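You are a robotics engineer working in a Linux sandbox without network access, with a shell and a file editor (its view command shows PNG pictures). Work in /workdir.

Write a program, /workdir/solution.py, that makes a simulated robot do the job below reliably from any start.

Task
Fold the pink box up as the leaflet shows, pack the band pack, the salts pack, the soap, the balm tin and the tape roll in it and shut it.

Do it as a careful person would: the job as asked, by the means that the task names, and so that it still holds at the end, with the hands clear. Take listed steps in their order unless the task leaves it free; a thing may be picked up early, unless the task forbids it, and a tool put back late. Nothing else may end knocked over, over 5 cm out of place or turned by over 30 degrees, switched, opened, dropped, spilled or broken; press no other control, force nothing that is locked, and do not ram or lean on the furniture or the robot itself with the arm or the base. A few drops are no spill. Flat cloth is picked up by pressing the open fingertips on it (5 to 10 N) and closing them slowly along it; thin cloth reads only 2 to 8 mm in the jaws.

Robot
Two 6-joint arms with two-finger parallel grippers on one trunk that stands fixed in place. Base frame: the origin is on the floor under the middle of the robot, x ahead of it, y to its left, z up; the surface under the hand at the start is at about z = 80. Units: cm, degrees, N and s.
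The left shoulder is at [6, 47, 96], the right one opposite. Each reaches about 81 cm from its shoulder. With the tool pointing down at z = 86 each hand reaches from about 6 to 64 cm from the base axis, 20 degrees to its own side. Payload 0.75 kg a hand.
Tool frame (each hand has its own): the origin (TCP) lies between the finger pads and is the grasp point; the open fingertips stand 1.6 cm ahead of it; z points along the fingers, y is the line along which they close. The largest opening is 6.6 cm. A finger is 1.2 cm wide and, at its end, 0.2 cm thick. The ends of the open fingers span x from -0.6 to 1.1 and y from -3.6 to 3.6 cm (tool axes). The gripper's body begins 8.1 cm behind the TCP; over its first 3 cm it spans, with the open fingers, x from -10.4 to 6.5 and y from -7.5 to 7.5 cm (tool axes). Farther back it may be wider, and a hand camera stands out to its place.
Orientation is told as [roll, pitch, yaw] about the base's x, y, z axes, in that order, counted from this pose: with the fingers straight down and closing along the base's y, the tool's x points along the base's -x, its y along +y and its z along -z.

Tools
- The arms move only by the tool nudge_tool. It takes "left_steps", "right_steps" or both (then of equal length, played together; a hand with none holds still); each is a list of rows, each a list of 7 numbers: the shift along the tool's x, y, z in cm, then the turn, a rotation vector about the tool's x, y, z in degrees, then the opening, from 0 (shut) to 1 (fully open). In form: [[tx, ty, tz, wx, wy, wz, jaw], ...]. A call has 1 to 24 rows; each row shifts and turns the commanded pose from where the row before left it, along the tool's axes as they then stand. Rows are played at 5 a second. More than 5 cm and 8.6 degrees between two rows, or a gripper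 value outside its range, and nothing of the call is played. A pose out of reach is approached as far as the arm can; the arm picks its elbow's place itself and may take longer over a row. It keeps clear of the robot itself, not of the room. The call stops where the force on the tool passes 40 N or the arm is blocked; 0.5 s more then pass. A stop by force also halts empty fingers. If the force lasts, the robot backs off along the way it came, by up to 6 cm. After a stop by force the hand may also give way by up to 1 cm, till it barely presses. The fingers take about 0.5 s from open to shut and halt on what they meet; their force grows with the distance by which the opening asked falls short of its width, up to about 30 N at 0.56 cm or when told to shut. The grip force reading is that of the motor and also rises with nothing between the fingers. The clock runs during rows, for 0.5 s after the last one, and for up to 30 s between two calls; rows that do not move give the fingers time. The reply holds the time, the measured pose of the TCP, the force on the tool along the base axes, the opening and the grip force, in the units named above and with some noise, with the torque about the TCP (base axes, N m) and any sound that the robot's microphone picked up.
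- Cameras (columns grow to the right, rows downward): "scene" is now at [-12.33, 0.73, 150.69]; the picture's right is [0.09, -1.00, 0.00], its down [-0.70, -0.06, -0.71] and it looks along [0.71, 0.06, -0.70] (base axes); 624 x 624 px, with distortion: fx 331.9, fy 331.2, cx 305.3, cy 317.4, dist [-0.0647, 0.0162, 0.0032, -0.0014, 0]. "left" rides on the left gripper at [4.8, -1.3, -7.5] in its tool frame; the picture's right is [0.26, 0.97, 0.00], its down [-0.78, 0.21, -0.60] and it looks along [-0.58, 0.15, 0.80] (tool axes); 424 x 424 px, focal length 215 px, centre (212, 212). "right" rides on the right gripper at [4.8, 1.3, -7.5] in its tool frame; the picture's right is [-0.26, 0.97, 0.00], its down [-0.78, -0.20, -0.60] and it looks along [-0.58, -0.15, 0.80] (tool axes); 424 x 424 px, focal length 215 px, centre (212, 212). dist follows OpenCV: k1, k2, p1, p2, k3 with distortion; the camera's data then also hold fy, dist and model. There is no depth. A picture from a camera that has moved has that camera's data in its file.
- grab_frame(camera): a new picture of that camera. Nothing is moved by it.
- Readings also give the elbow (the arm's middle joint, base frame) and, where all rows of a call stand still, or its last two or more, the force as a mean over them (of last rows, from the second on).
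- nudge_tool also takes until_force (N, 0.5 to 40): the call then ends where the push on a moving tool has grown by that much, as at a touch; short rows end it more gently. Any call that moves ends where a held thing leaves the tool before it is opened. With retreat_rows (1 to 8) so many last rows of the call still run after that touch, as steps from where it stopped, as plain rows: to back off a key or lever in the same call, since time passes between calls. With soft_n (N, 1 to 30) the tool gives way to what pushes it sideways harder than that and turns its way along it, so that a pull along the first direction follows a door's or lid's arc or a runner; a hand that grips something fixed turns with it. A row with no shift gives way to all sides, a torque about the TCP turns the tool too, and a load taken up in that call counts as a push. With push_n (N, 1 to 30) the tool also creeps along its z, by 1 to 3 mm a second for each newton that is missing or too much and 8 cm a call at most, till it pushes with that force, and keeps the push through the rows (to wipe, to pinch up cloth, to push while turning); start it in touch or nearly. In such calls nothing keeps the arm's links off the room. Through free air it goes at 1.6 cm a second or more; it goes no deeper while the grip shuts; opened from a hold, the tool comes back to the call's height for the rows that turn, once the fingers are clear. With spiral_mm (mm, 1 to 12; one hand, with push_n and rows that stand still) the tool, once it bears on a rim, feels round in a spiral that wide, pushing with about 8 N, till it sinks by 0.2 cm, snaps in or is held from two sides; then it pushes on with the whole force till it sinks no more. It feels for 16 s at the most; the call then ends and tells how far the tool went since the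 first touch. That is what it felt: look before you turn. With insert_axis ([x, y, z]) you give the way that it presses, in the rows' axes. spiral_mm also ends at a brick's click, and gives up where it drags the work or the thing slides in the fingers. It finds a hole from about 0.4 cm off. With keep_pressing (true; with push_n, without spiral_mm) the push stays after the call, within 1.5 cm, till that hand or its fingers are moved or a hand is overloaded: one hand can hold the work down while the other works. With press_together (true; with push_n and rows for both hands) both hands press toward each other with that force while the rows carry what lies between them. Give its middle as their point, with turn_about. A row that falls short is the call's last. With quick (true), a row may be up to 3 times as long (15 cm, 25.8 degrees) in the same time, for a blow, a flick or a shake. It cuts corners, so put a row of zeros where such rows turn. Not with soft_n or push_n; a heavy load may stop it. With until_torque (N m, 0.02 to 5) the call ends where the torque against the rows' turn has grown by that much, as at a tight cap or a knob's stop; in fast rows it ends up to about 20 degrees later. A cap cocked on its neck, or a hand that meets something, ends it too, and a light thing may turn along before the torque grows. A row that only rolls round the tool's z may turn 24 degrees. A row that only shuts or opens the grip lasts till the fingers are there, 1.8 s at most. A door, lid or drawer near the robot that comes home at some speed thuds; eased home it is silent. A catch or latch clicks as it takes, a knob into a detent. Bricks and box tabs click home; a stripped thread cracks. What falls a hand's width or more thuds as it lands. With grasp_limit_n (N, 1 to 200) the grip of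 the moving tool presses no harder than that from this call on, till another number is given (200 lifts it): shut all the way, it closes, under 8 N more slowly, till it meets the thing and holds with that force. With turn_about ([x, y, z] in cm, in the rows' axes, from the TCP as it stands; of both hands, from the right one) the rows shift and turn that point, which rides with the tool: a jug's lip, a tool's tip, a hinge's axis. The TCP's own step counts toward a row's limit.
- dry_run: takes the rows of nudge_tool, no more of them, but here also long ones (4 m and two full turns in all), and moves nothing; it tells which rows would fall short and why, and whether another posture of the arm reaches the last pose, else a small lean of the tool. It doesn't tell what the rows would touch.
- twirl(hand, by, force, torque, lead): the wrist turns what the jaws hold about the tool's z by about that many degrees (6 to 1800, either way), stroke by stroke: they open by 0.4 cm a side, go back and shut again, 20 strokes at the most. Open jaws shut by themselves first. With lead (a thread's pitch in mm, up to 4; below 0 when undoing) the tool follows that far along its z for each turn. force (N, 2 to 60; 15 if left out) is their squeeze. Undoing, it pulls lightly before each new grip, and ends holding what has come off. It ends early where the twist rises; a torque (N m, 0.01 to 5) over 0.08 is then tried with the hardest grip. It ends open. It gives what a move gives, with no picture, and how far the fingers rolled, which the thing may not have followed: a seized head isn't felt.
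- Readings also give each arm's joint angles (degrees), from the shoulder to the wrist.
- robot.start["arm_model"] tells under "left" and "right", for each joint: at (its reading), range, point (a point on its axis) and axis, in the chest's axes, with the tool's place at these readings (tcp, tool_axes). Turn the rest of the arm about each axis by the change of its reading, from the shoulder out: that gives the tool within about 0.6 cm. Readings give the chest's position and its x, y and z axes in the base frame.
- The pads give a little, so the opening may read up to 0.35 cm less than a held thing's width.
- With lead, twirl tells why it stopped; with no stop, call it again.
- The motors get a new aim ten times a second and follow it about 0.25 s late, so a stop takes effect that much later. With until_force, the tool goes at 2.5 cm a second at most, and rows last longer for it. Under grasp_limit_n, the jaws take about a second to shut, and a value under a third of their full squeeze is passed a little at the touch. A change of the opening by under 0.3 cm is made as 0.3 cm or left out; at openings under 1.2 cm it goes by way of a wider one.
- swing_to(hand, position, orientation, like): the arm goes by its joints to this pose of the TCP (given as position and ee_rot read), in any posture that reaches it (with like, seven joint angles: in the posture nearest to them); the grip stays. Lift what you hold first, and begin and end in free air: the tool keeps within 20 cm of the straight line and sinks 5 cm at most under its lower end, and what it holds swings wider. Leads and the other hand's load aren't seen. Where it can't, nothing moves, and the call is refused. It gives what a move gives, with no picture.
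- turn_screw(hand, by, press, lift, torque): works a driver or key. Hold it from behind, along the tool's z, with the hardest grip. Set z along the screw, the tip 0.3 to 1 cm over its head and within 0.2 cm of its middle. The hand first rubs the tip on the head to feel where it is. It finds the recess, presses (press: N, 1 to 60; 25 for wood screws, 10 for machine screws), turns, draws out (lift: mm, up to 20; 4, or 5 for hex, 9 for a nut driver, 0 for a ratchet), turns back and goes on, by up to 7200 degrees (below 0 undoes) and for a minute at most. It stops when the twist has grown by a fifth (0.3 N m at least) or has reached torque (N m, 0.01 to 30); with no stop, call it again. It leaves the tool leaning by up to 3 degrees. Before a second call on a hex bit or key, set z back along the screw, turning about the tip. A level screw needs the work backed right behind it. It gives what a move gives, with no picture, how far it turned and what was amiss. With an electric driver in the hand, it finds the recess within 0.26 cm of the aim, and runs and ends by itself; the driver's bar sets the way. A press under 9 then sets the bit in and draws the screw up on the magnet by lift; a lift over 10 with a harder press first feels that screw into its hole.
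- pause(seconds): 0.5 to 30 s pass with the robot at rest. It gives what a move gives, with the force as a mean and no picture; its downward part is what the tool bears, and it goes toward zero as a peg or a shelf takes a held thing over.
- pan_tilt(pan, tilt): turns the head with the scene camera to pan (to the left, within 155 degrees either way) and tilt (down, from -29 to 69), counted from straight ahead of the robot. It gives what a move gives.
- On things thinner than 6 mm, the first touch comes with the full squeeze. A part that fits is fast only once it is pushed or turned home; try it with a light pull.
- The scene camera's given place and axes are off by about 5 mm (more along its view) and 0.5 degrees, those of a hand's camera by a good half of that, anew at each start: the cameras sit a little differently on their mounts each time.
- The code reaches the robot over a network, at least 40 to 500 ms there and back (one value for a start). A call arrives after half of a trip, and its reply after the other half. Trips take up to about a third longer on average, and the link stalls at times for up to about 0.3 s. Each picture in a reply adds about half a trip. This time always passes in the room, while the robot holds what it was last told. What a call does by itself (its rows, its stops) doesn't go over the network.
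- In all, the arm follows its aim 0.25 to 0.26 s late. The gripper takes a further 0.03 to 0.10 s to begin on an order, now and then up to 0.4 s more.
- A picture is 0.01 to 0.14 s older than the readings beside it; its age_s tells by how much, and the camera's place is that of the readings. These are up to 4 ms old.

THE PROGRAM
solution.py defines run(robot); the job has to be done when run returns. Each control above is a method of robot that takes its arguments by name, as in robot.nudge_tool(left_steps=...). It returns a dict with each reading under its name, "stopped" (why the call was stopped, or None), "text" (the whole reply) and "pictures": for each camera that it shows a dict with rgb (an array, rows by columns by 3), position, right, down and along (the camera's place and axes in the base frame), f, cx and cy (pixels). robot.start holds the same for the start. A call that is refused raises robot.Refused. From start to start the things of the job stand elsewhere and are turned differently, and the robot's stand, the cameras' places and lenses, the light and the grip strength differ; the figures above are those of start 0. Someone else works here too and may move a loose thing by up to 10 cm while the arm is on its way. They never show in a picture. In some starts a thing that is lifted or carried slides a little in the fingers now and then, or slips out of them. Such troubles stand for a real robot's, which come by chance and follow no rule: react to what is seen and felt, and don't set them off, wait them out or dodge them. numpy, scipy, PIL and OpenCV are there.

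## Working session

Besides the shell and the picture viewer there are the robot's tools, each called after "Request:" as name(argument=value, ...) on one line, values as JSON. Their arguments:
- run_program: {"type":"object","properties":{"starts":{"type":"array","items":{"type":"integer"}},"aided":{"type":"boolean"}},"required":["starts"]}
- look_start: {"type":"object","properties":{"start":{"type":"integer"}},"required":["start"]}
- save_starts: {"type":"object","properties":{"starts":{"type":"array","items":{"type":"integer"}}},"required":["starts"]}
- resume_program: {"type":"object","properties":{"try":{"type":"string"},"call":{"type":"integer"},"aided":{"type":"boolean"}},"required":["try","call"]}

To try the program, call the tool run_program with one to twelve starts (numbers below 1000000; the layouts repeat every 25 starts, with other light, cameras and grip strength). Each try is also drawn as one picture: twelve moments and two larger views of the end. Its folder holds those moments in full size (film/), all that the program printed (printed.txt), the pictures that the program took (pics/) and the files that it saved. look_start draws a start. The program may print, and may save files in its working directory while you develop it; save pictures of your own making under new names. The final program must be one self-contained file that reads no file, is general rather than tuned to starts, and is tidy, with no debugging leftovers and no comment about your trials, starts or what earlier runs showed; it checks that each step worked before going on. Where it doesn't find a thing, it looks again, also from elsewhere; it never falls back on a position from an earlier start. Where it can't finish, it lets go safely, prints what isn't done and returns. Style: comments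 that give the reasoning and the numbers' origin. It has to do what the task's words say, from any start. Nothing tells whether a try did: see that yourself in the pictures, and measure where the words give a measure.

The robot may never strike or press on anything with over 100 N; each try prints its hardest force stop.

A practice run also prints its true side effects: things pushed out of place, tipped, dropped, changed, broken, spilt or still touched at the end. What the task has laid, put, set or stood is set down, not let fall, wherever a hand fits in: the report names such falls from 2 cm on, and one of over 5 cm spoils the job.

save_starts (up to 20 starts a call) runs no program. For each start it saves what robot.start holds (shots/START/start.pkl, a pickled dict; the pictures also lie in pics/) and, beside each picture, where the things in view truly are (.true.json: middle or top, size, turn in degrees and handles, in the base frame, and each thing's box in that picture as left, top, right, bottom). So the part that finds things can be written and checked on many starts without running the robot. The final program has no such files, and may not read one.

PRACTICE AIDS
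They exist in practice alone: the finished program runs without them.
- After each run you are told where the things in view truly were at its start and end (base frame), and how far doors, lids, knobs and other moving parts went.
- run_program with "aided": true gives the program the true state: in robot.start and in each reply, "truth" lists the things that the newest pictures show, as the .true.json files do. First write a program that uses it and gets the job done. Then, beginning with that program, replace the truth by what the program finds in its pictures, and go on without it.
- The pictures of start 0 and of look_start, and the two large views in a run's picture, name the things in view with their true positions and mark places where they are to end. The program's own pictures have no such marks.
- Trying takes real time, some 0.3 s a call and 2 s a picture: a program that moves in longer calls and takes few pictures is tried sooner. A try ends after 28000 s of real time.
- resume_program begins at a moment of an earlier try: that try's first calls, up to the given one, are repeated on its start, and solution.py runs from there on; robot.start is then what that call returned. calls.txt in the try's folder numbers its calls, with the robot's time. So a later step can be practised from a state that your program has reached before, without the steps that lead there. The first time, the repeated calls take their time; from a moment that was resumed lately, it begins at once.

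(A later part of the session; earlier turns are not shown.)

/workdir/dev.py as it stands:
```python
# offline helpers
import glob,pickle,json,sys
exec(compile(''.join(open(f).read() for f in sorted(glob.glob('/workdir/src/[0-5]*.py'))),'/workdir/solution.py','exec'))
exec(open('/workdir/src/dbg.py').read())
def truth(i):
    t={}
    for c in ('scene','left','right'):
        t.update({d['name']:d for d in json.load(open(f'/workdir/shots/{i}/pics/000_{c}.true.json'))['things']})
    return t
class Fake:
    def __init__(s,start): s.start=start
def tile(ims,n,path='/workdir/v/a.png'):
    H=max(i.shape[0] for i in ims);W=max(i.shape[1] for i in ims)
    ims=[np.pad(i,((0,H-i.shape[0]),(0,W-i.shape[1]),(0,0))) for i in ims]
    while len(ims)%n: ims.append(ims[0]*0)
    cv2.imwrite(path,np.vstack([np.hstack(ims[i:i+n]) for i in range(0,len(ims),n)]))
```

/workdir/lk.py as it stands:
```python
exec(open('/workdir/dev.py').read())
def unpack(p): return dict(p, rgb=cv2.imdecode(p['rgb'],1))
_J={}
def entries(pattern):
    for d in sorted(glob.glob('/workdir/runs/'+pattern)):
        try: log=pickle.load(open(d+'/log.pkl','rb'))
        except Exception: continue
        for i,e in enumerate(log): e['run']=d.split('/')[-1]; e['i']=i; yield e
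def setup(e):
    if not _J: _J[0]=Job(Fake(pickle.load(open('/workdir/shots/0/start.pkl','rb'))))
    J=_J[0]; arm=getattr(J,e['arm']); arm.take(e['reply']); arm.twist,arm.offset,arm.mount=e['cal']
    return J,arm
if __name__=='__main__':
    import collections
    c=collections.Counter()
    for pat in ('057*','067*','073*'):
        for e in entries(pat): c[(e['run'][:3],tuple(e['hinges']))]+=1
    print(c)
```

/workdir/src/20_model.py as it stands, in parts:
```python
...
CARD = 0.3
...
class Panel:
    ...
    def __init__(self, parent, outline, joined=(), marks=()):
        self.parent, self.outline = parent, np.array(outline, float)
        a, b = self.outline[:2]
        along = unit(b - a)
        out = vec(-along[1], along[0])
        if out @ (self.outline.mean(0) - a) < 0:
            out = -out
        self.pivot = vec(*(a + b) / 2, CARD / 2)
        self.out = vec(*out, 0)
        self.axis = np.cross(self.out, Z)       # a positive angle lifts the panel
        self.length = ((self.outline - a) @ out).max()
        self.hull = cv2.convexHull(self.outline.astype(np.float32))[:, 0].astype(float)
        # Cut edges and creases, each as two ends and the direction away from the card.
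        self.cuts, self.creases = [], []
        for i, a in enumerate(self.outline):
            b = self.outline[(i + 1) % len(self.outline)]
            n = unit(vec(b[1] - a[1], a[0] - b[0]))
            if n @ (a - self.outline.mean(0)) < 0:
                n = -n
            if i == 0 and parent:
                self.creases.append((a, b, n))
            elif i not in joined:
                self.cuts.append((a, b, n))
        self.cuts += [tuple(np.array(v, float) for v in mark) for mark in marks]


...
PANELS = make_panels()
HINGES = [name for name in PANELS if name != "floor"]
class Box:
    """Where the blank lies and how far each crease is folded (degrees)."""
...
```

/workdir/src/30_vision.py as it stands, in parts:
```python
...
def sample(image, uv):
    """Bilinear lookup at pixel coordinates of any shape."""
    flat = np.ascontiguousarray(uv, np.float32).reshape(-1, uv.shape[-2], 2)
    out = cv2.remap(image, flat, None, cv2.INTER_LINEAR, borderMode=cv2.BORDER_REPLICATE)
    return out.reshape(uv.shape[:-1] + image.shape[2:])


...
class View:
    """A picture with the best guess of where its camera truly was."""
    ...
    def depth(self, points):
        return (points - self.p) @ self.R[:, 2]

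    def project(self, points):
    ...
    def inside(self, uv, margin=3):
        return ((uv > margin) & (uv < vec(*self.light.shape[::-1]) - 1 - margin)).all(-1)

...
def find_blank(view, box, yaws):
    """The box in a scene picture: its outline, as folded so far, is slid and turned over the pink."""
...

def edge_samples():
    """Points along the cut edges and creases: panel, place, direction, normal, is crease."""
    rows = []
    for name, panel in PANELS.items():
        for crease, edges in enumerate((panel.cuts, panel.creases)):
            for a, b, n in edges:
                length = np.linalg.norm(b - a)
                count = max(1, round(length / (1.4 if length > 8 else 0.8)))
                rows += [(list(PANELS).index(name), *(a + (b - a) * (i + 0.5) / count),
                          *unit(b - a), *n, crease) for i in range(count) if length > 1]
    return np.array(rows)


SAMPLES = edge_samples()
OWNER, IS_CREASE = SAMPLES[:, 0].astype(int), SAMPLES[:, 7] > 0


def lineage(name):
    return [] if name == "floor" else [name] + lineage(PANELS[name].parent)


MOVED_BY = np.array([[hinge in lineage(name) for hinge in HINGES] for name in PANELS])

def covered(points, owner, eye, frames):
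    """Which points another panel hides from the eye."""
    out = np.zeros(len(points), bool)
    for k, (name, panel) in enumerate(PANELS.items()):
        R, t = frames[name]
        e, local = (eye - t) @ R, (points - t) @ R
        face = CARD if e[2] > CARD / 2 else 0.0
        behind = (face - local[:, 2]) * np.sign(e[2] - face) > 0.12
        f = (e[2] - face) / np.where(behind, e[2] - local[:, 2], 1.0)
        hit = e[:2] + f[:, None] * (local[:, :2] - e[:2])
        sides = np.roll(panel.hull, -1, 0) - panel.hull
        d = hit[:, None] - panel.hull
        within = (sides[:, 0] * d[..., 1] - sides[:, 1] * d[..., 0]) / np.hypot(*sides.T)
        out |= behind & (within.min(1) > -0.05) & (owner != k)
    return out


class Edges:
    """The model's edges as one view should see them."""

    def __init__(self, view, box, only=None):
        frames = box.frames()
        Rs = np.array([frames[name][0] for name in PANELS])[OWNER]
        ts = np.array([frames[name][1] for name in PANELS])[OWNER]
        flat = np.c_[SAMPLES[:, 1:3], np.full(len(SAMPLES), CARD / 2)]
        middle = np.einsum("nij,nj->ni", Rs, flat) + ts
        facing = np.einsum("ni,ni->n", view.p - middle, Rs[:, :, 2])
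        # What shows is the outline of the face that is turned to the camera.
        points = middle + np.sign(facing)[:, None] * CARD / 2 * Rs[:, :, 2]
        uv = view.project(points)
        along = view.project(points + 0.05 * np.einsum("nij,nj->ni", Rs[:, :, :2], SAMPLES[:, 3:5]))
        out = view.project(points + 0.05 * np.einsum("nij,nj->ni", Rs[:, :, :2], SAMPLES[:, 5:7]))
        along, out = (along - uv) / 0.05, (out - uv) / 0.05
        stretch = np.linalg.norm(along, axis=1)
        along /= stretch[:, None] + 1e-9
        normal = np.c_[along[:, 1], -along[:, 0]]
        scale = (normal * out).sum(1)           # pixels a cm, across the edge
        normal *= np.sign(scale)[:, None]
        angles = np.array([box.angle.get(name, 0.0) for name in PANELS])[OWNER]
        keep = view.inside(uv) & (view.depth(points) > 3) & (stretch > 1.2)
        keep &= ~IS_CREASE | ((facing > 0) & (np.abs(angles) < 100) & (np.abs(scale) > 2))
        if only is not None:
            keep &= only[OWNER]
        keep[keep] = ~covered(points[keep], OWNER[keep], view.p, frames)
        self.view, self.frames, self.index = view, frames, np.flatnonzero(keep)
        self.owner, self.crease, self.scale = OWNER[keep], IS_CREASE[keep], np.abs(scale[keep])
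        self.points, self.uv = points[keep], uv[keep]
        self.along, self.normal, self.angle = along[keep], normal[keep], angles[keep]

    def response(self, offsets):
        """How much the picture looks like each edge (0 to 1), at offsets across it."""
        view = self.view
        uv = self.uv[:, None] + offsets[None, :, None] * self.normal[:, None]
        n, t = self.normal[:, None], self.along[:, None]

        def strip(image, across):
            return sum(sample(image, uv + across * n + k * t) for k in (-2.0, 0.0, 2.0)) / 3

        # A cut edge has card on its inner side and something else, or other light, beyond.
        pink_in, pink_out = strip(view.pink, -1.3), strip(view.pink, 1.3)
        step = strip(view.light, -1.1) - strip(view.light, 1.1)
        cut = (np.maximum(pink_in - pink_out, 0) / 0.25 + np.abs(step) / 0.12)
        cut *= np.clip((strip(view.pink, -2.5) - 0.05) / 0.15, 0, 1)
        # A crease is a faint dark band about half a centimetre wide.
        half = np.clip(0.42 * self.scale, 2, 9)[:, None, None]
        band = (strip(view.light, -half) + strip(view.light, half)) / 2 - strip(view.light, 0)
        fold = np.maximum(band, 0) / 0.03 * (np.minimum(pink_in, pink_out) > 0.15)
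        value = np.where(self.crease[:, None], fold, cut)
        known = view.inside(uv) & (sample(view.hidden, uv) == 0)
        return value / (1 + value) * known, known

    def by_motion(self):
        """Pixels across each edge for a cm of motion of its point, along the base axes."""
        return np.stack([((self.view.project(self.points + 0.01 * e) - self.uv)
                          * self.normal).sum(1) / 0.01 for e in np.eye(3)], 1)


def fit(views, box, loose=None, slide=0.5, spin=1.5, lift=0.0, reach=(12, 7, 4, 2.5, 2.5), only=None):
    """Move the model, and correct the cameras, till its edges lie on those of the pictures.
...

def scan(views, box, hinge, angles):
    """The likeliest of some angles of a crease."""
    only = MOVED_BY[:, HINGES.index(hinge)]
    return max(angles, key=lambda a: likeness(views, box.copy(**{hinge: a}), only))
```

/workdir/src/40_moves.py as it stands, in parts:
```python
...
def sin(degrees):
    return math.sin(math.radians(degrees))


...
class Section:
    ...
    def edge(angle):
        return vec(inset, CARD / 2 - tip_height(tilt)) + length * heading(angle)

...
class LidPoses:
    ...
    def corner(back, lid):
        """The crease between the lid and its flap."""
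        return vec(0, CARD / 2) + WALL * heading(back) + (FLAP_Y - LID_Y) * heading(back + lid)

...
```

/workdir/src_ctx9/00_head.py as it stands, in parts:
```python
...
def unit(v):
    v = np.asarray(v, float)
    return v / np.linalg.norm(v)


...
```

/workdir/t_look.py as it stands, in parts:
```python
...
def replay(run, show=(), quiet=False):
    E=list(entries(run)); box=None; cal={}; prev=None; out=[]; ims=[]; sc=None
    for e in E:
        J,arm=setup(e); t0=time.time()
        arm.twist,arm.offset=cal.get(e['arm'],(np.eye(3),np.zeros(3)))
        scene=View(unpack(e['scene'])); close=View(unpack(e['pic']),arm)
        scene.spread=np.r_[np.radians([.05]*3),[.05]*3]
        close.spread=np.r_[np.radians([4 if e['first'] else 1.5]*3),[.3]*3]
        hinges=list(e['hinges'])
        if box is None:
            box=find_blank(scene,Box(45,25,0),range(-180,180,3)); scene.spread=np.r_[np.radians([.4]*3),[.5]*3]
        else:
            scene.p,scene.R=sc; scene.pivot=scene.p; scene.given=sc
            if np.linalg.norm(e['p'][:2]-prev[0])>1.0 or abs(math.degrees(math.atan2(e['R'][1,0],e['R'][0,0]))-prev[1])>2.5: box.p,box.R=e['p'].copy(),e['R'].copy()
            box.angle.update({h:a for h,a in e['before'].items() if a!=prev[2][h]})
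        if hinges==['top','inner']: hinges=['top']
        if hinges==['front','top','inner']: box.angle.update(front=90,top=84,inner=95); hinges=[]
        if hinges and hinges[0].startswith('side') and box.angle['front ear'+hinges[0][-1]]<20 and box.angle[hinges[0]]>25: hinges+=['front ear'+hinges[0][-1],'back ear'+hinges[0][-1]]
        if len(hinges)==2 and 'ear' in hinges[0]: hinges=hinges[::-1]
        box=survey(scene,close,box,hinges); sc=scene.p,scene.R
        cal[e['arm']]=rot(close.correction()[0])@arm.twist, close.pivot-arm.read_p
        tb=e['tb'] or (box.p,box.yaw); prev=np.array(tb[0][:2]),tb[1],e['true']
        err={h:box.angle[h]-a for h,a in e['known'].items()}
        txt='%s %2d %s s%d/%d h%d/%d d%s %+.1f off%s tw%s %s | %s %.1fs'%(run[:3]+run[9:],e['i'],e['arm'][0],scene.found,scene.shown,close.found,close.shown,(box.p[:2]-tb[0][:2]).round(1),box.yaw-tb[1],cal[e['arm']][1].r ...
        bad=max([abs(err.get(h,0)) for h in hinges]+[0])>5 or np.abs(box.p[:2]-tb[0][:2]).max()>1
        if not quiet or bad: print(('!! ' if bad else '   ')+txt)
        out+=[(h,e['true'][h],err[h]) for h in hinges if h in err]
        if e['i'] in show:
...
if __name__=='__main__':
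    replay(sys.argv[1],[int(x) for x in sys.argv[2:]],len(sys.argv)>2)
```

View /workdir/v/a.png

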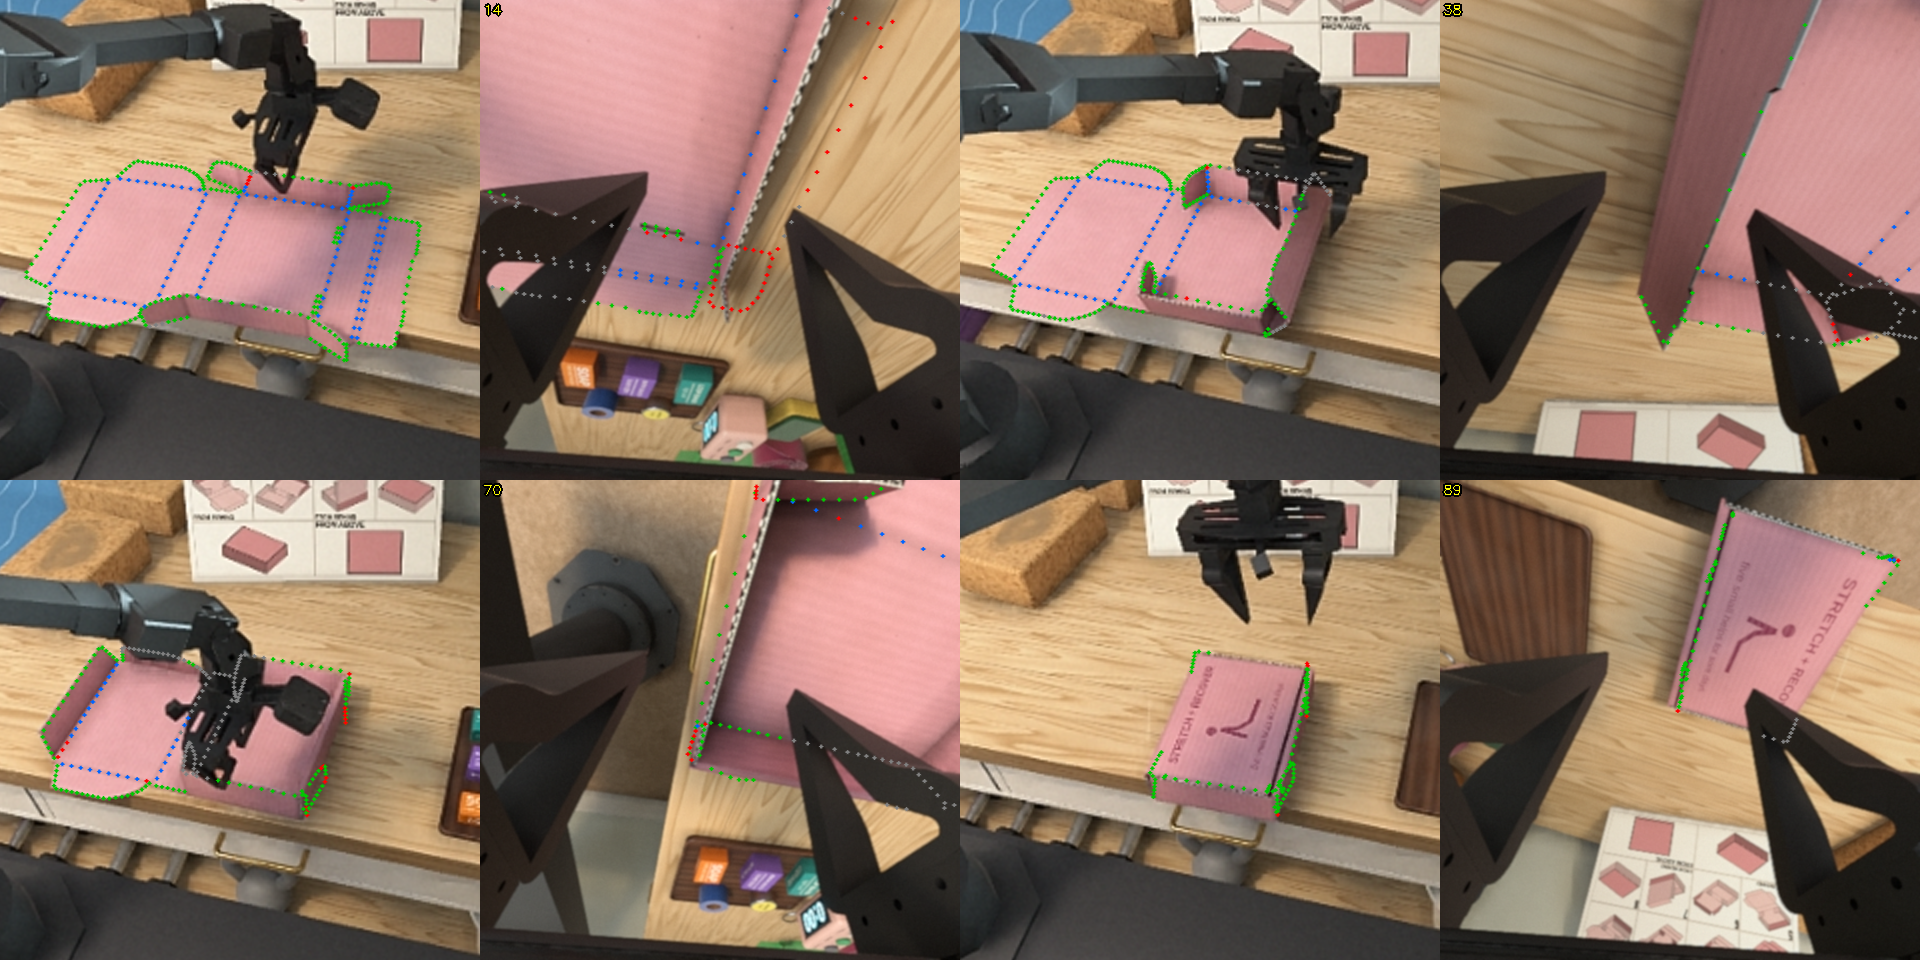

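```bash
cd /workdir && python3 - <<'E'
s=open('src/30_vision.py').read()
a=s.index('def edge_samples('); b=s.index('def lineage(')
s=s[:a]+'''def edge_samples():
    """Points along the panels' edges: panel, place, direction, normal, and the panel that hinges there."""
    rows, names = [], list(PANELS)
    for k, panel in enumerate(PANELS.values()):
        edges = [(k, *cut, 0) for cut in panel.cuts]
        if panel.parent:
            a, b, out = *panel.outline[:2], panel.out[:2]
            edges += [(k, a, b, -out, k), (names.index(panel.parent), a, b, out, k)]
        for owner, a, b, n, hinge in edges:
            length = np.linalg.norm(b - a)
            count = round(length / (1.4 if length > 8 else 0.8)) if length > 1 else 0
            rows += [(owner, *(a + (b - a) * (i + 0.5) / count), *unit(b - a), *n, hinge)
                     for i in range(count)]
    return np.array(rows)


SAMPLES = edge_samples()


'''+s[b:]
a=s.index('class Edges:'); b=s.index('    def by_motion(')
s=s[:a]+'''class Edges:
    """The model's edges as one view should see them; only picks some of the panels."""

    def __init__(self, view, box, only=None):
        frames = box.frames()
        samples = SAMPLES if only is None else SAMPLES[only[SAMPLES[:, 0].astype(int)]]
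        owner, hinge = samples[:, 0].astype(int), samples[:, 7].astype(int)
        Rs = np.array([frames[name][0] for name in PANELS])[owner]
        ts = np.array([frames[name][1] for name in PANELS])[owner]
        middle, along, out = (np.einsum("nij,nj->ni", Rs[:, :, :2], samples[:, k:k + 2]) for k in (1, 3, 5))
        middle += ts + CARD / 2 * Rs[:, :, 2]
        sight = (view.p - middle) / np.linalg.norm(view.p - middle, axis=1)[:, None]
        facing = (sight * Rs[:, :, 2]).sum(1)
        head_on = (sight * out).sum(1) > 2 * np.abs(facing)
        along, out = ((view.project(middle + 0.05 * v) - view.project(middle)) / 0.05 for v in (along, out))
        stretch = np.linalg.norm(along, axis=1)         # pixels a cm, along the edge
        along /= stretch[:, None] + 1e-9
        normal = np.c_[along[:, 1], -along[:, 0]]
        scale = (normal * out).sum(1)                   # and across it
        normal *= np.where(scale < 0, -1, 1)[:, None]
        # What shows is the outline of the face that is turned to the camera. Of a panel
        # seen edge-on it is the cut, which is zigzagged where it runs across the flutes.
        fluted = (hinge == 0) & head_on & (np.abs(samples[:, 4]) > 0.7) & (stretch > 8)
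        points = middle + (np.sign(facing) * ~fluted)[:, None] * CARD / 2 * Rs[:, :, 2]
        uv = view.project(points)
        # From inside a crease is a line on the card; from outside, well bent, it is an edge.
        angle = np.array([box.angle.get(name, 0.0) for name in PANELS])[hinge]
        crease = (hinge == owner) & (hinge > 0) & (facing > 0) & (np.abs(angle) < 100) & (np.abs(scale) > 2)
        keep = (hinge == 0) | crease | (facing < -0.1) & (angle > 35)
        keep &= view.inside(uv) & (view.depth(points) > 3) & (stretch > 1.2)
        keep[keep] = ~covered(points[keep], owner[keep], view.p, frames)
        self.view, self.frames = view, frames
        self.owner, self.crease, self.fluted = owner[keep], crease[keep], fluted[keep]
        self.points, self.uv, self.scale = points[keep], uv[keep], np.abs(scale[keep])
        self.along, self.normal, self.angle = along[keep], normal[keep], angle[keep]

    def response(self, offsets):
        """How much the picture looks like each edge (0 to 1), at offsets across it."""
        view = self.view
        uv = self.uv[:, None] + offsets[None, :, None] * self.normal[:, None]
        n, t = self.normal[:, None], self.along[:, None]

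        def strip(image, across):
            return sum(sample(image, uv + across * n + k * t) for k in (-2.0, 0.0, 2.0)) / 3

        # A cut edge has card on its inner side and something else, or other light, beyond.
        pink_in, pink_out = strip(view.pink, -1.3), strip(view.pink, 1.3)
        step = strip(view.light, -1.1) - strip(view.light, 1.1)
        value = np.maximum(pink_in - pink_out, 0) / 0.25 + np.abs(step) / 0.12
        value *= np.clip((strip(view.pink, -2.5) - 0.05) / 0.15, 0, 1)
        # A crease is a faint dark band about half a centimetre wide.
        half = np.clip(0.42 * self.scale, 2, 9)[:, None, None]
        band = (strip(view.light, -half) + strip(view.light, half)) / 2 - strip(view.light, 0)
        fold = np.maximum(band, 0) / 0.03 * (np.minimum(pink_in, pink_out) > 0.15)
        value[self.crease] = fold[self.crease]
        if self.fluted.any():
            f = self.fluted
            lines = np.array([[sample(view.light, uv[f] + across * n[f] + k * t[f])
                               for k in np.arange(-7.5, 8, 2.5)] for across in (-1.5, 0.0, 1.5)])
            value[f] = np.maximum(np.abs(np.diff(lines, 2, axis=1)).mean((0, 1)) - 0.02, 0) / 0.04
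        known = view.inside(uv) & (sample(view.hidden, uv) == 0)
        return value / (1 + value) * known, known

'''+s[b:]
s=s.replace('''    only = MOVED_BY[:, HINGES.index(hinge)]
    return max(''','''    only = MOVED_BY[:, HINGES.index(hinge)] & ~moved_by(unsure)
    return max(''').replace("def scan(views, box, hinge, angles):","def scan(views, box, hinge, angles, unsure=()):")
s=s.replace('''def covered(''','''def moved_by(hinges):
    return MOVED_BY[:, [HINGES.index(h) for h in hinges]].any(1)


def covered(''')
open('src/30_vision.py','w').write(s)
s=open('src/20_model.py').read()
s=s.replace('''        # Cut edges and creases, each as two ends and the direction away from the card.
        self.cuts, self.creases = [], []''','''        # Cut edges, each as two ends and the direction away from the card.
        self.cuts = []''').replace('''            if i == 0 and parent:
                self.creases.append((a, b, n))
            elif i not in joined:''','''            if i > 0 and i not in joined:''')
open('src/20_model.py','w').write(s)
E
cat > src/45_look.py <<'E'
def survey(scene, close, box, hinges):
    """Bring the model up to date from a scene picture and a hand's.

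    hinges gives the creases that may have gone far, each with its least and greatest angle.
    """
    def scan_all(views, step):
        for i, (hinge, (low, high)) in enumerate(hinges.items()):
            angles = [np.clip(new.angle[hinge], low, high), *np.arange(low, high + 1, step)]
            new.angle[hinge] = scan(views, new, hinge, angles, list(hinges)[i + 1:])

    still = ~moved_by(hinges)
    spread, scene.spread = scene.spread, scene.spread / 100
    new = fit([scene], box, slide=2, spin=4, reach=(10, 6, 3, 2, 2), only=still)
    if new.quality < 0.7:
        other = fit([scene], find_blank(scene, box, box.yaw + np.arange(-45, 46, 3)), slide=2, spin=4,
                    reach=(5, 3, 2, 2), only=still)
        new = max(new, other, key=lambda b: b.quality)
    scene.spread, views = spread, [scene, close]
    new = fit(views, new, reach=(20, 12, 7, 4), only=still)
    for _ in range(2):
        scan_all(views, 2.5)
        loose = {h: 5.0 if h in hinges else 1.5 for h in HINGES if h in hinges or abs(new.angle[h]) > 5}
        new = fit(views, new, loose, reach=(9, 5, 3, 2.5))
    return new


E
python3 - <<'E'
s=open('/workdir/t_look.py').read()
a=s.index("        if hinges==['top','inner']"); b=s.index("        box=survey")
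s=s[:a]+'''        rolled=box.angle['inner']>80
        if hinges==['top','inner']: hinges=['top']
        if hinges==['front','top','inner']:
            if e['true']['inner']<80: break
            box.angle.update({'front':90,'top':84,'inner':95,'side-':90,'side+':90,'front ear-':90,'front ear+':90}); hinges=[]
        if len(hinges)==2 and 'ear' in hinges[0]: hinges=hinges[::-1]
        elif hinges and hinges[0].startswith('side') and box.angle['front ear'+hinges[0][-1]]<20 and box.angle[hinges[0]]>25: hinges+=['front ear'+hinges[0][-1],'back ear'+hinges[0][-1]]
        if rolled: hinges=[h for h in hinges if 'side' not in h]
        hinges={h:((-45,0) if len(hinges)==3 else (-45,110)) if 'ear' in h else (max(0,box.angle[h]-35),112) for h in hinges}
        if 'lid' in hinges: hinges=dict(back=(80,95),lid=(80,100)) if box.angle['lid']>60 else dict(back=(0,50),lid=(-5,40),flap=(40,95))
'''+s[b:]
s=s.replace("arm.twist,arm.offset=cal.get(e['arm'],(np.eye(3),np.zeros(3)))","arm.twist,arm.offset=cal.get(e['arm'],(np.eye(3),np.zeros(3))); arm.offset=arm.offset*.8")
s=s.replace("    replay(sys.argv[1],[int","    if sys.argv[1]=='all':\n        for d in sorted(glob.glob('runs/'+sys.argv[2])): replay(d[5:],(),True)\n    else: replay(sys.argv[1],[int")
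open('/workdir/t_look.py','w').write(s)
E
(python3 t_look.py all '067*' > v/l67.txt 2>&1 &  python3 t_look.py all '057*' > v/l57.txt 2>&1; wait); cat v/l67.txt v/l57.txt | cut -c1-190 | head -70; wc -l v/l67.txt v/l57.txt
```

```text
!! 0671 68 l s242/274 h25/39 d[-0.1 -0.1] -0.1 off[-0.1 -0.1 -0.1] tw[-2.7  0.7  3. ] wing-=1+7 |  0.5s
!! 0671 83 l s210/226 h63/80 d[0.4 0.1] +0.2 off[ 0.  -0.2 -0.1] tw[-2.9 -0.3  2.2] back=27-7 lid=-0+10 flap=67-2 |  0.6s
!! 0671 84 l s163/194 h72/82 d[ 0.5 -0.1] +0.2 off[-0.1 -0.2  0. ] tw[-3.   0.9  1.8] back=88+8 lid=93-12 |  0.3s
!! 06714  7 l s263/284 h68/85 d[-0.2  0. ] +0.2 off[-0.1  0.1  0.1] tw[ 1.   0.2 -0. ] side-=32-1 front ear-=-0-1 back ear-=-0-10 |  0.9s
!! 06714 12 l s244/266 h80/87 d[-0.2 -0.1] +0.0 off[-0.  -0.   0.1] tw[1.  0.2 0.1] side-=84+0 front ear-=-7+1 back ear-=-7+5 |  0.8s
!! 06721 88 l s199/222 h64/92 d[ 0.2 -0.3] -1.0 off[ 0.1 -0.   0.1] tw[-2.2  1.4 -0.8] back=27-4 lid=-0+5 flap=75-1 |  0.7s
!! 0673 15 l s347/360 h50/51 d[0.2 0. ] +0.2 off[ 0.1  0.1 -0. ] tw[-0.3 -0.8  1.1] side+=64+0 front ear+=0+1 back ear+=0-5 |  0.8s
!! 0673 38 l s248/268 h43/55 d[0.1 0.4] -0.7 off[-0.4 -0.2  0.2] tw[ 0.2 -0.6  1.2] front=62-8 | top=15 frontE+=-12 frontE-=-12 side-=18 0.6s
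!! 0673 41 l s164/203 h47/75 d[0.  0.1] +0.0 off[0.3 0.1 0.2] tw[ 0.8 -1.9  1.3] side-=73+5 | frontE-=-12 top=10 frontE+=-13 0.5s
!! 0673 63 l s288/298 h78/97 d[-0.1  0.1] -0.3 off[ 0.2 -0.1  0. ] tw[-0.   0.2  1.7] flap=20-7 |  0.6s
!! 0675 68 l s259/271 h156/190 d[ 0.2 -0. ] -0.3 off[0.1 0.1 0.1] tw[ 1.1 -0.7 -0.9] wing-=0+7 |  0.7s
!! 0675 71 l s75/272 h27/194 d[5.3 0.2] +1.4 off[0.  0.2 0. ] tw[ 1.9 -0.4 -0.9] wing-=91+9 |  0.8s
!! 0675 84 l s182/205 h72/77 d[0.4 0.6] +0.1 off[ 0.1  0.  -0.1] tw[ 0.4 -1.4 -0.6] back=87+7 lid=89-6 |  0.4s
!! 0570 14 l s334/343 h47/60 d[-0.2  0.2] -0.2 off[-0.   0.2 -0.1] tw[ 3.3 -0.7 -5.5] side+=39-10 front ear+=0+1 back ear+=0+0 |  0.7s
!! 0570 39 l s224/271 h41/58 d[-0.1  0.5] -0.3 off[-0.2 -0.2  0. ] tw[ 3.7 -1.1 -6.1] front=48-10 | top=16 frontE-=-10 side+=-7 side-=11 0.5s
!! 0571 32 l s273/302 h46/78 d[ 0.3 -0.1] -0.2 off[-0.1 -0.   0.2] tw[-2.1  1.3  2.6] front=-0+5 | top=51 0.5s
!! 0571 33 l s234/265 h14/27 d[0.2 0. ] -0.5 off[-0.2 -0.1  0.1] tw[-2.   1.4  2.8] front=-0+63 | top=52 0.5s
!! 0571 34 l s237/275 h29/66 d[ 0.2 -0. ] -0.7 off[-0.1 -0.   0.1] tw[-2.1  1.4  2.6] front=-0+37 | top=52 0.5s
!! 0571 36 l s229/260 h10/26 d[0.2 0.1] -0.7 off[-0.1 -0.1  0.1] tw[-2.2  1.5  2.7] front=-1+60 | top=52 0.5s
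!! 0571 37 l s265/295 h59/104 d[ 0.1 -0. ] -0.5 off[-0.1 -0.   0.2] tw[-2.3  1.2  3.2] front=0+23 | top=52 0.5s
!! 0571 39 l s254/294 h62/100 d[0.1 0. ] -0.8 off[-0.2 -0.   0.1] tw[-2.3  0.9  3.3] front=0+21 | top=52 0.5s
!! 0571 40 l s257/291 h64/99 d[0.2 0. ] -0.7 off[-0.2 -0.   0.1] tw[-2.3  0.8  3.1] front=0+23 | top=52 0.6s
!! 0571 41 l s256/290 h61/101 d[0.2 0. ] -0.8 off[-0.2 -0.   0.1] tw[-2.3  0.8  2.9] front=0+24 | top=52 0.6s
!! 0571 42 l s250/289 h65/102 d[0.2 0. ] -0.8 off[-0.2 -0.   0.1] tw[-2.3  0.7  3. ] front=-0+25 | top=52 0.5s
!! 0571 43 l s249/300 h51/95 d[0.2 0.1] -0.8 off[-0.2 -0.   0.1] tw[-2.1  0.8  2.4] front=0+87 | top=52 0.6s
!! 0571 44 l s237/295 h50/89 d[0.3 0.1] -0.9 off[-0.2 -0.   0.1] tw[-2.   0.9  2.2] front=0+86 | top=52 0.4s
!! 0571 45 l s250/300 h45/84 d[0.3 0. ] -0.8 off[-0.2 -0.   0.1] tw[-1.9  0.8  2.1] front=0+84 | top=52 0.4s
!! 05710 47 l s223/252 h53/79 d[0.1 0.3] -0.3 off[-0.1 -0.  -0. ] tw[-0.7 -1.1 -2.4] front=47-5 | top=11 frontE-=-13 side-=14 0.6s
!! 05712 45 l s246/270 h43/60 d[0.4 0.5] -1.2 off[-0.1 -0.4  0.1] tw[ 0.3 -2.1  2. ] front=47-8 | top=14 side-=7 0.7s
!! 05718 38 l s271/288 h62/104 d[-0.5 -0.1] -0.0 off[-0.2  0.  -0.3] tw[ 2.5 -0.4  1.8] front=43-6 | top=9 side-=11 1.0s
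!! 05721 38 l s251/275 h39/69 d[ 0.1 -0.2] -0.9 off[-0.  -0.2  0.2] tw[-0.4  1.5 -0.8] front=46-5 | top=10 side-=10 0.6s
!! 0573 15 l s340/357 h64/68 d[0.  0.1] -0.2 off[0.1 0.  0.1] tw[ 0.1 -0.4  1.1] side+=62-1 front ear+=1+0 back ear+=-1-6 |  1.2s
!! 0573 22 l s271/313 h68/89 d[0.2 0. ] -0.7 off[-0.1  0.1 -0. ] tw[ 0.4 -0.5  1.2] side-=87-2 front ear-=-19+18 back ear-=-19-1 |  0.7s
!! 0573 28 l s159/282 h50/112 d[1.5 0.4] +0.2 off[ 0.   0.1 -0.4] tw[ 2.2 -1.2  2.2] side-=72-13 |  0.7s
!! 0573 31 l s330/342 h87/108 d[0.1 0. ] -0.5 off[-0.2 -0.  -0.1] tw[-0.1 -1.   1.2] top=9+6 | inner=-9 0.6s
!! 0573 32 l s323/336 h87/120 d[-0.  0.] -0.2 off[-0.3 -0.1  0. ] tw[-0.2 -0.9  1.2] top=11+21 | inner=-26 0.6s
!! 0573 33 l s308/329 h78/105 d[0.1 0. ] +0.3 off[-0.3 -0.1 -0.1] tw[ 0.2 -1.   1.1] top=13+67 | inner=-76 0.6s
!! 0577  5 l s261/279 h83/95 d[0.3 0. ] -0.3 off[0.2 0.  0.3] tw[-1.  -1.5  0.1] side-=89-3 front ear-=-25+6 back ear-=-25-1 |  0.7s
!! 0577 10 l s333/356 h43/62 d[0.  0.2] -0.5 off[-0.  -0.   0.1] tw[-1.  -0.4 -0.4] side+=48-9 front ear+=1+2 back ear+=0-2 |  0.9s
!! 0577 17 l s237/276 h62/76 d[0.  0.3] -0.9 off[0.2 0.  0.1] tw[-1.1 -1.4 -0.1] side-=89+3 front ear-=-25+5 back ear-=-25-9 |  0.7s
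  13 v/l67.txt
  27 v/l57.txt
  40 total
```

```bash
cd /workdir && python3 t_look.py 067_start3 38 63 >/dev/null; cp v/a.png v/b.png; python3 t_look.py 067_start5 71 84 > /dev/null; python3 -c "
import cv2,numpy as np
cv2.imwrite('v/a.png',np.vstack([cv2.imread('v/b.png'),cv2.imread('v/a.png')]))"
```

```text
(no output)
```

View /workdir/v/a.png

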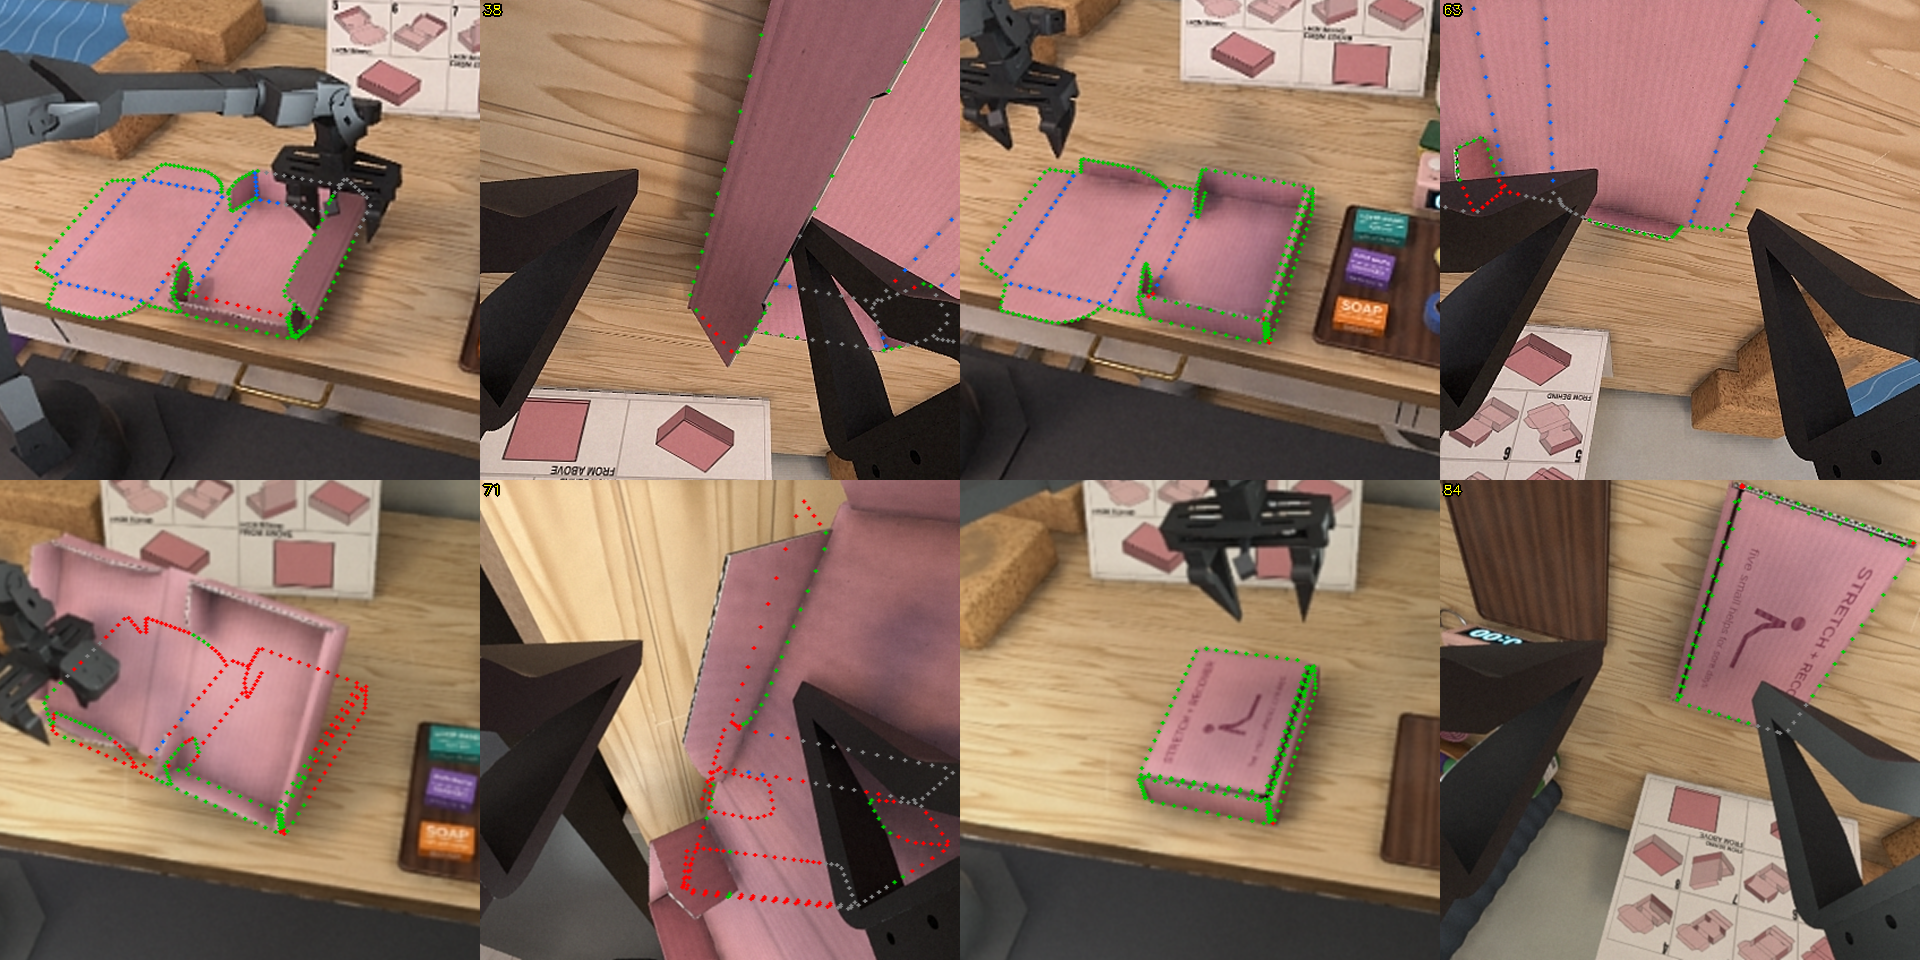

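```bash
cd /workdir && python3 - <<'E'
s=open('src/30_vision.py').read()
s=s.replace('''        middle += ts + CARD / 2 * Rs[:, :, 2]
''','''        # At a fold the outer faces run on to the corner.
        angle = np.array([box.angle.get(name, 0.0) for name in PANELS])[hinge]
        middle += ts + CARD / 2 * (Rs[:, :, 2] + MITRE * np.sin(np.radians(angle))[:, None] * out)
''').replace('''        angle = np.array([box.angle.get(name, 0.0) for name in PANELS])[hinge]
        crease =''','        crease =').replace("SAMPLES = edge_samples()\n","SAMPLES = edge_samples()\nMITRE = 1.0\n")
open('src/30_vision.py','w').write(s)
E
cat > t2.py <<'E'
import lk
from lk import *
E=[e for p in ('057*','067*') for e in entries(p) if e['tb'] and ((e['hinges']==['front'] and e['true']['front']>25) or 'lid' in e['hinges'])]
for m in (0,.5,1):
    lk.MITRE=m; out=[];out2=[]
    for e in E:
        J,arm=setup(e); b=Box(*e['tb'][0][:2],e['tb'][1]); b.angle=dict(e['true'])
        scene=View(unpack(e['scene'])); close=View(unpack(e['pic']),arm)
        scene.spread=np.r_[np.radians([.4]*3),[.5]*3]; close.spread=np.r_[np.radians([1.5]*3),[.3]*3]
        fit([scene],b,slide=.05,spin=.3,reach=(8,5,3,2)); scene.given=scene.p,scene.R; scene.spread/=10
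        hs=['back','lid'] if 'lid' in e['hinges'] else ['front','top']
        n=fit([scene,close],b,dict.fromkeys(hs,8.),reach=(9,5,3,2.5))
        (out2 if 'lid' in hs else out).append('%.0f:%+.0f%+.0f'%(b.angle[hs[0]],*[n.angle[h]-b.angle[h] for h in hs]))
    print(m,' '.join(out)); print('   ',' '.join(out2))
E
python3 t2.py
```

```text
0 31:+0-0 48:-0+0 46:+0-1 35:-1+0 47:+0+1 45:-0-2 26:-0+0 47:+0-0 47:+0-1 36:-1+0 43:-0+1 40:+0-2 32:+1-1 46:-0+0 44:-0-2 28:-0-1 47:-0-0 45:-0+0 28:-0+0 38:-1+1 37:-1-1 31:+1-0 39:+0-0 37:-0-2 29:+1-1 51:+0+0 49:-0-2 30:+1-0 62:-0+1 61:+0+1 41:+1-0 38:+1-3
    27:-1+1 88:+7-8 27:-2+3 88:+7-6 30:-2+2 87:+1-1
0.5 31:+0-1 48:-0+0 46:+1-2 35:-0-1 47:+0-0 45:+0-3 26:+0-0 47:+0-1 47:+0-2 36:-0-0 43:-0-0 40:+1-3 32:+1-2 46:-1+0 44:-0-3 28:+0-2 47:+0-2 45:+0-0 28:-0-0 38:-1+0 37:-1-1 31:+1-1 39:+0-1 37:-1-1 29:+1-2 51:+0-1 49:+0-2 30:+1-1 62:+0-0 61:+0+1 41:+1-1 38:+1-3
    27:-1+1 88:+6-6 27:-2+3 88:+4-3 30:-0+1 87:+1-2
1 31:+1-2 48:+0-0 46:+1-3 35:-0-1 47:+1-1 45:+0-3 26:+1-1 47:+1-1 47:+1-2 36:+0-1 43:+0-1 40:+1-3 32:+1-3 46:-0-0 44:+0-3 28:+1-3 47:+1-3 45:+1-2 28:+0-0 38:-1+0 37:-1-1 31:+1-2 39:+1-2 37:-2+0 29:+1-2 51:+1-1 49:+1-3 30:+2-2 62:+0-1 61:+1-0 41:+1-2 38:+1-3
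    27:-1+1 88:+3-1 27:-2+3 88:+3-2 30:-2+3 87:+5-2
```

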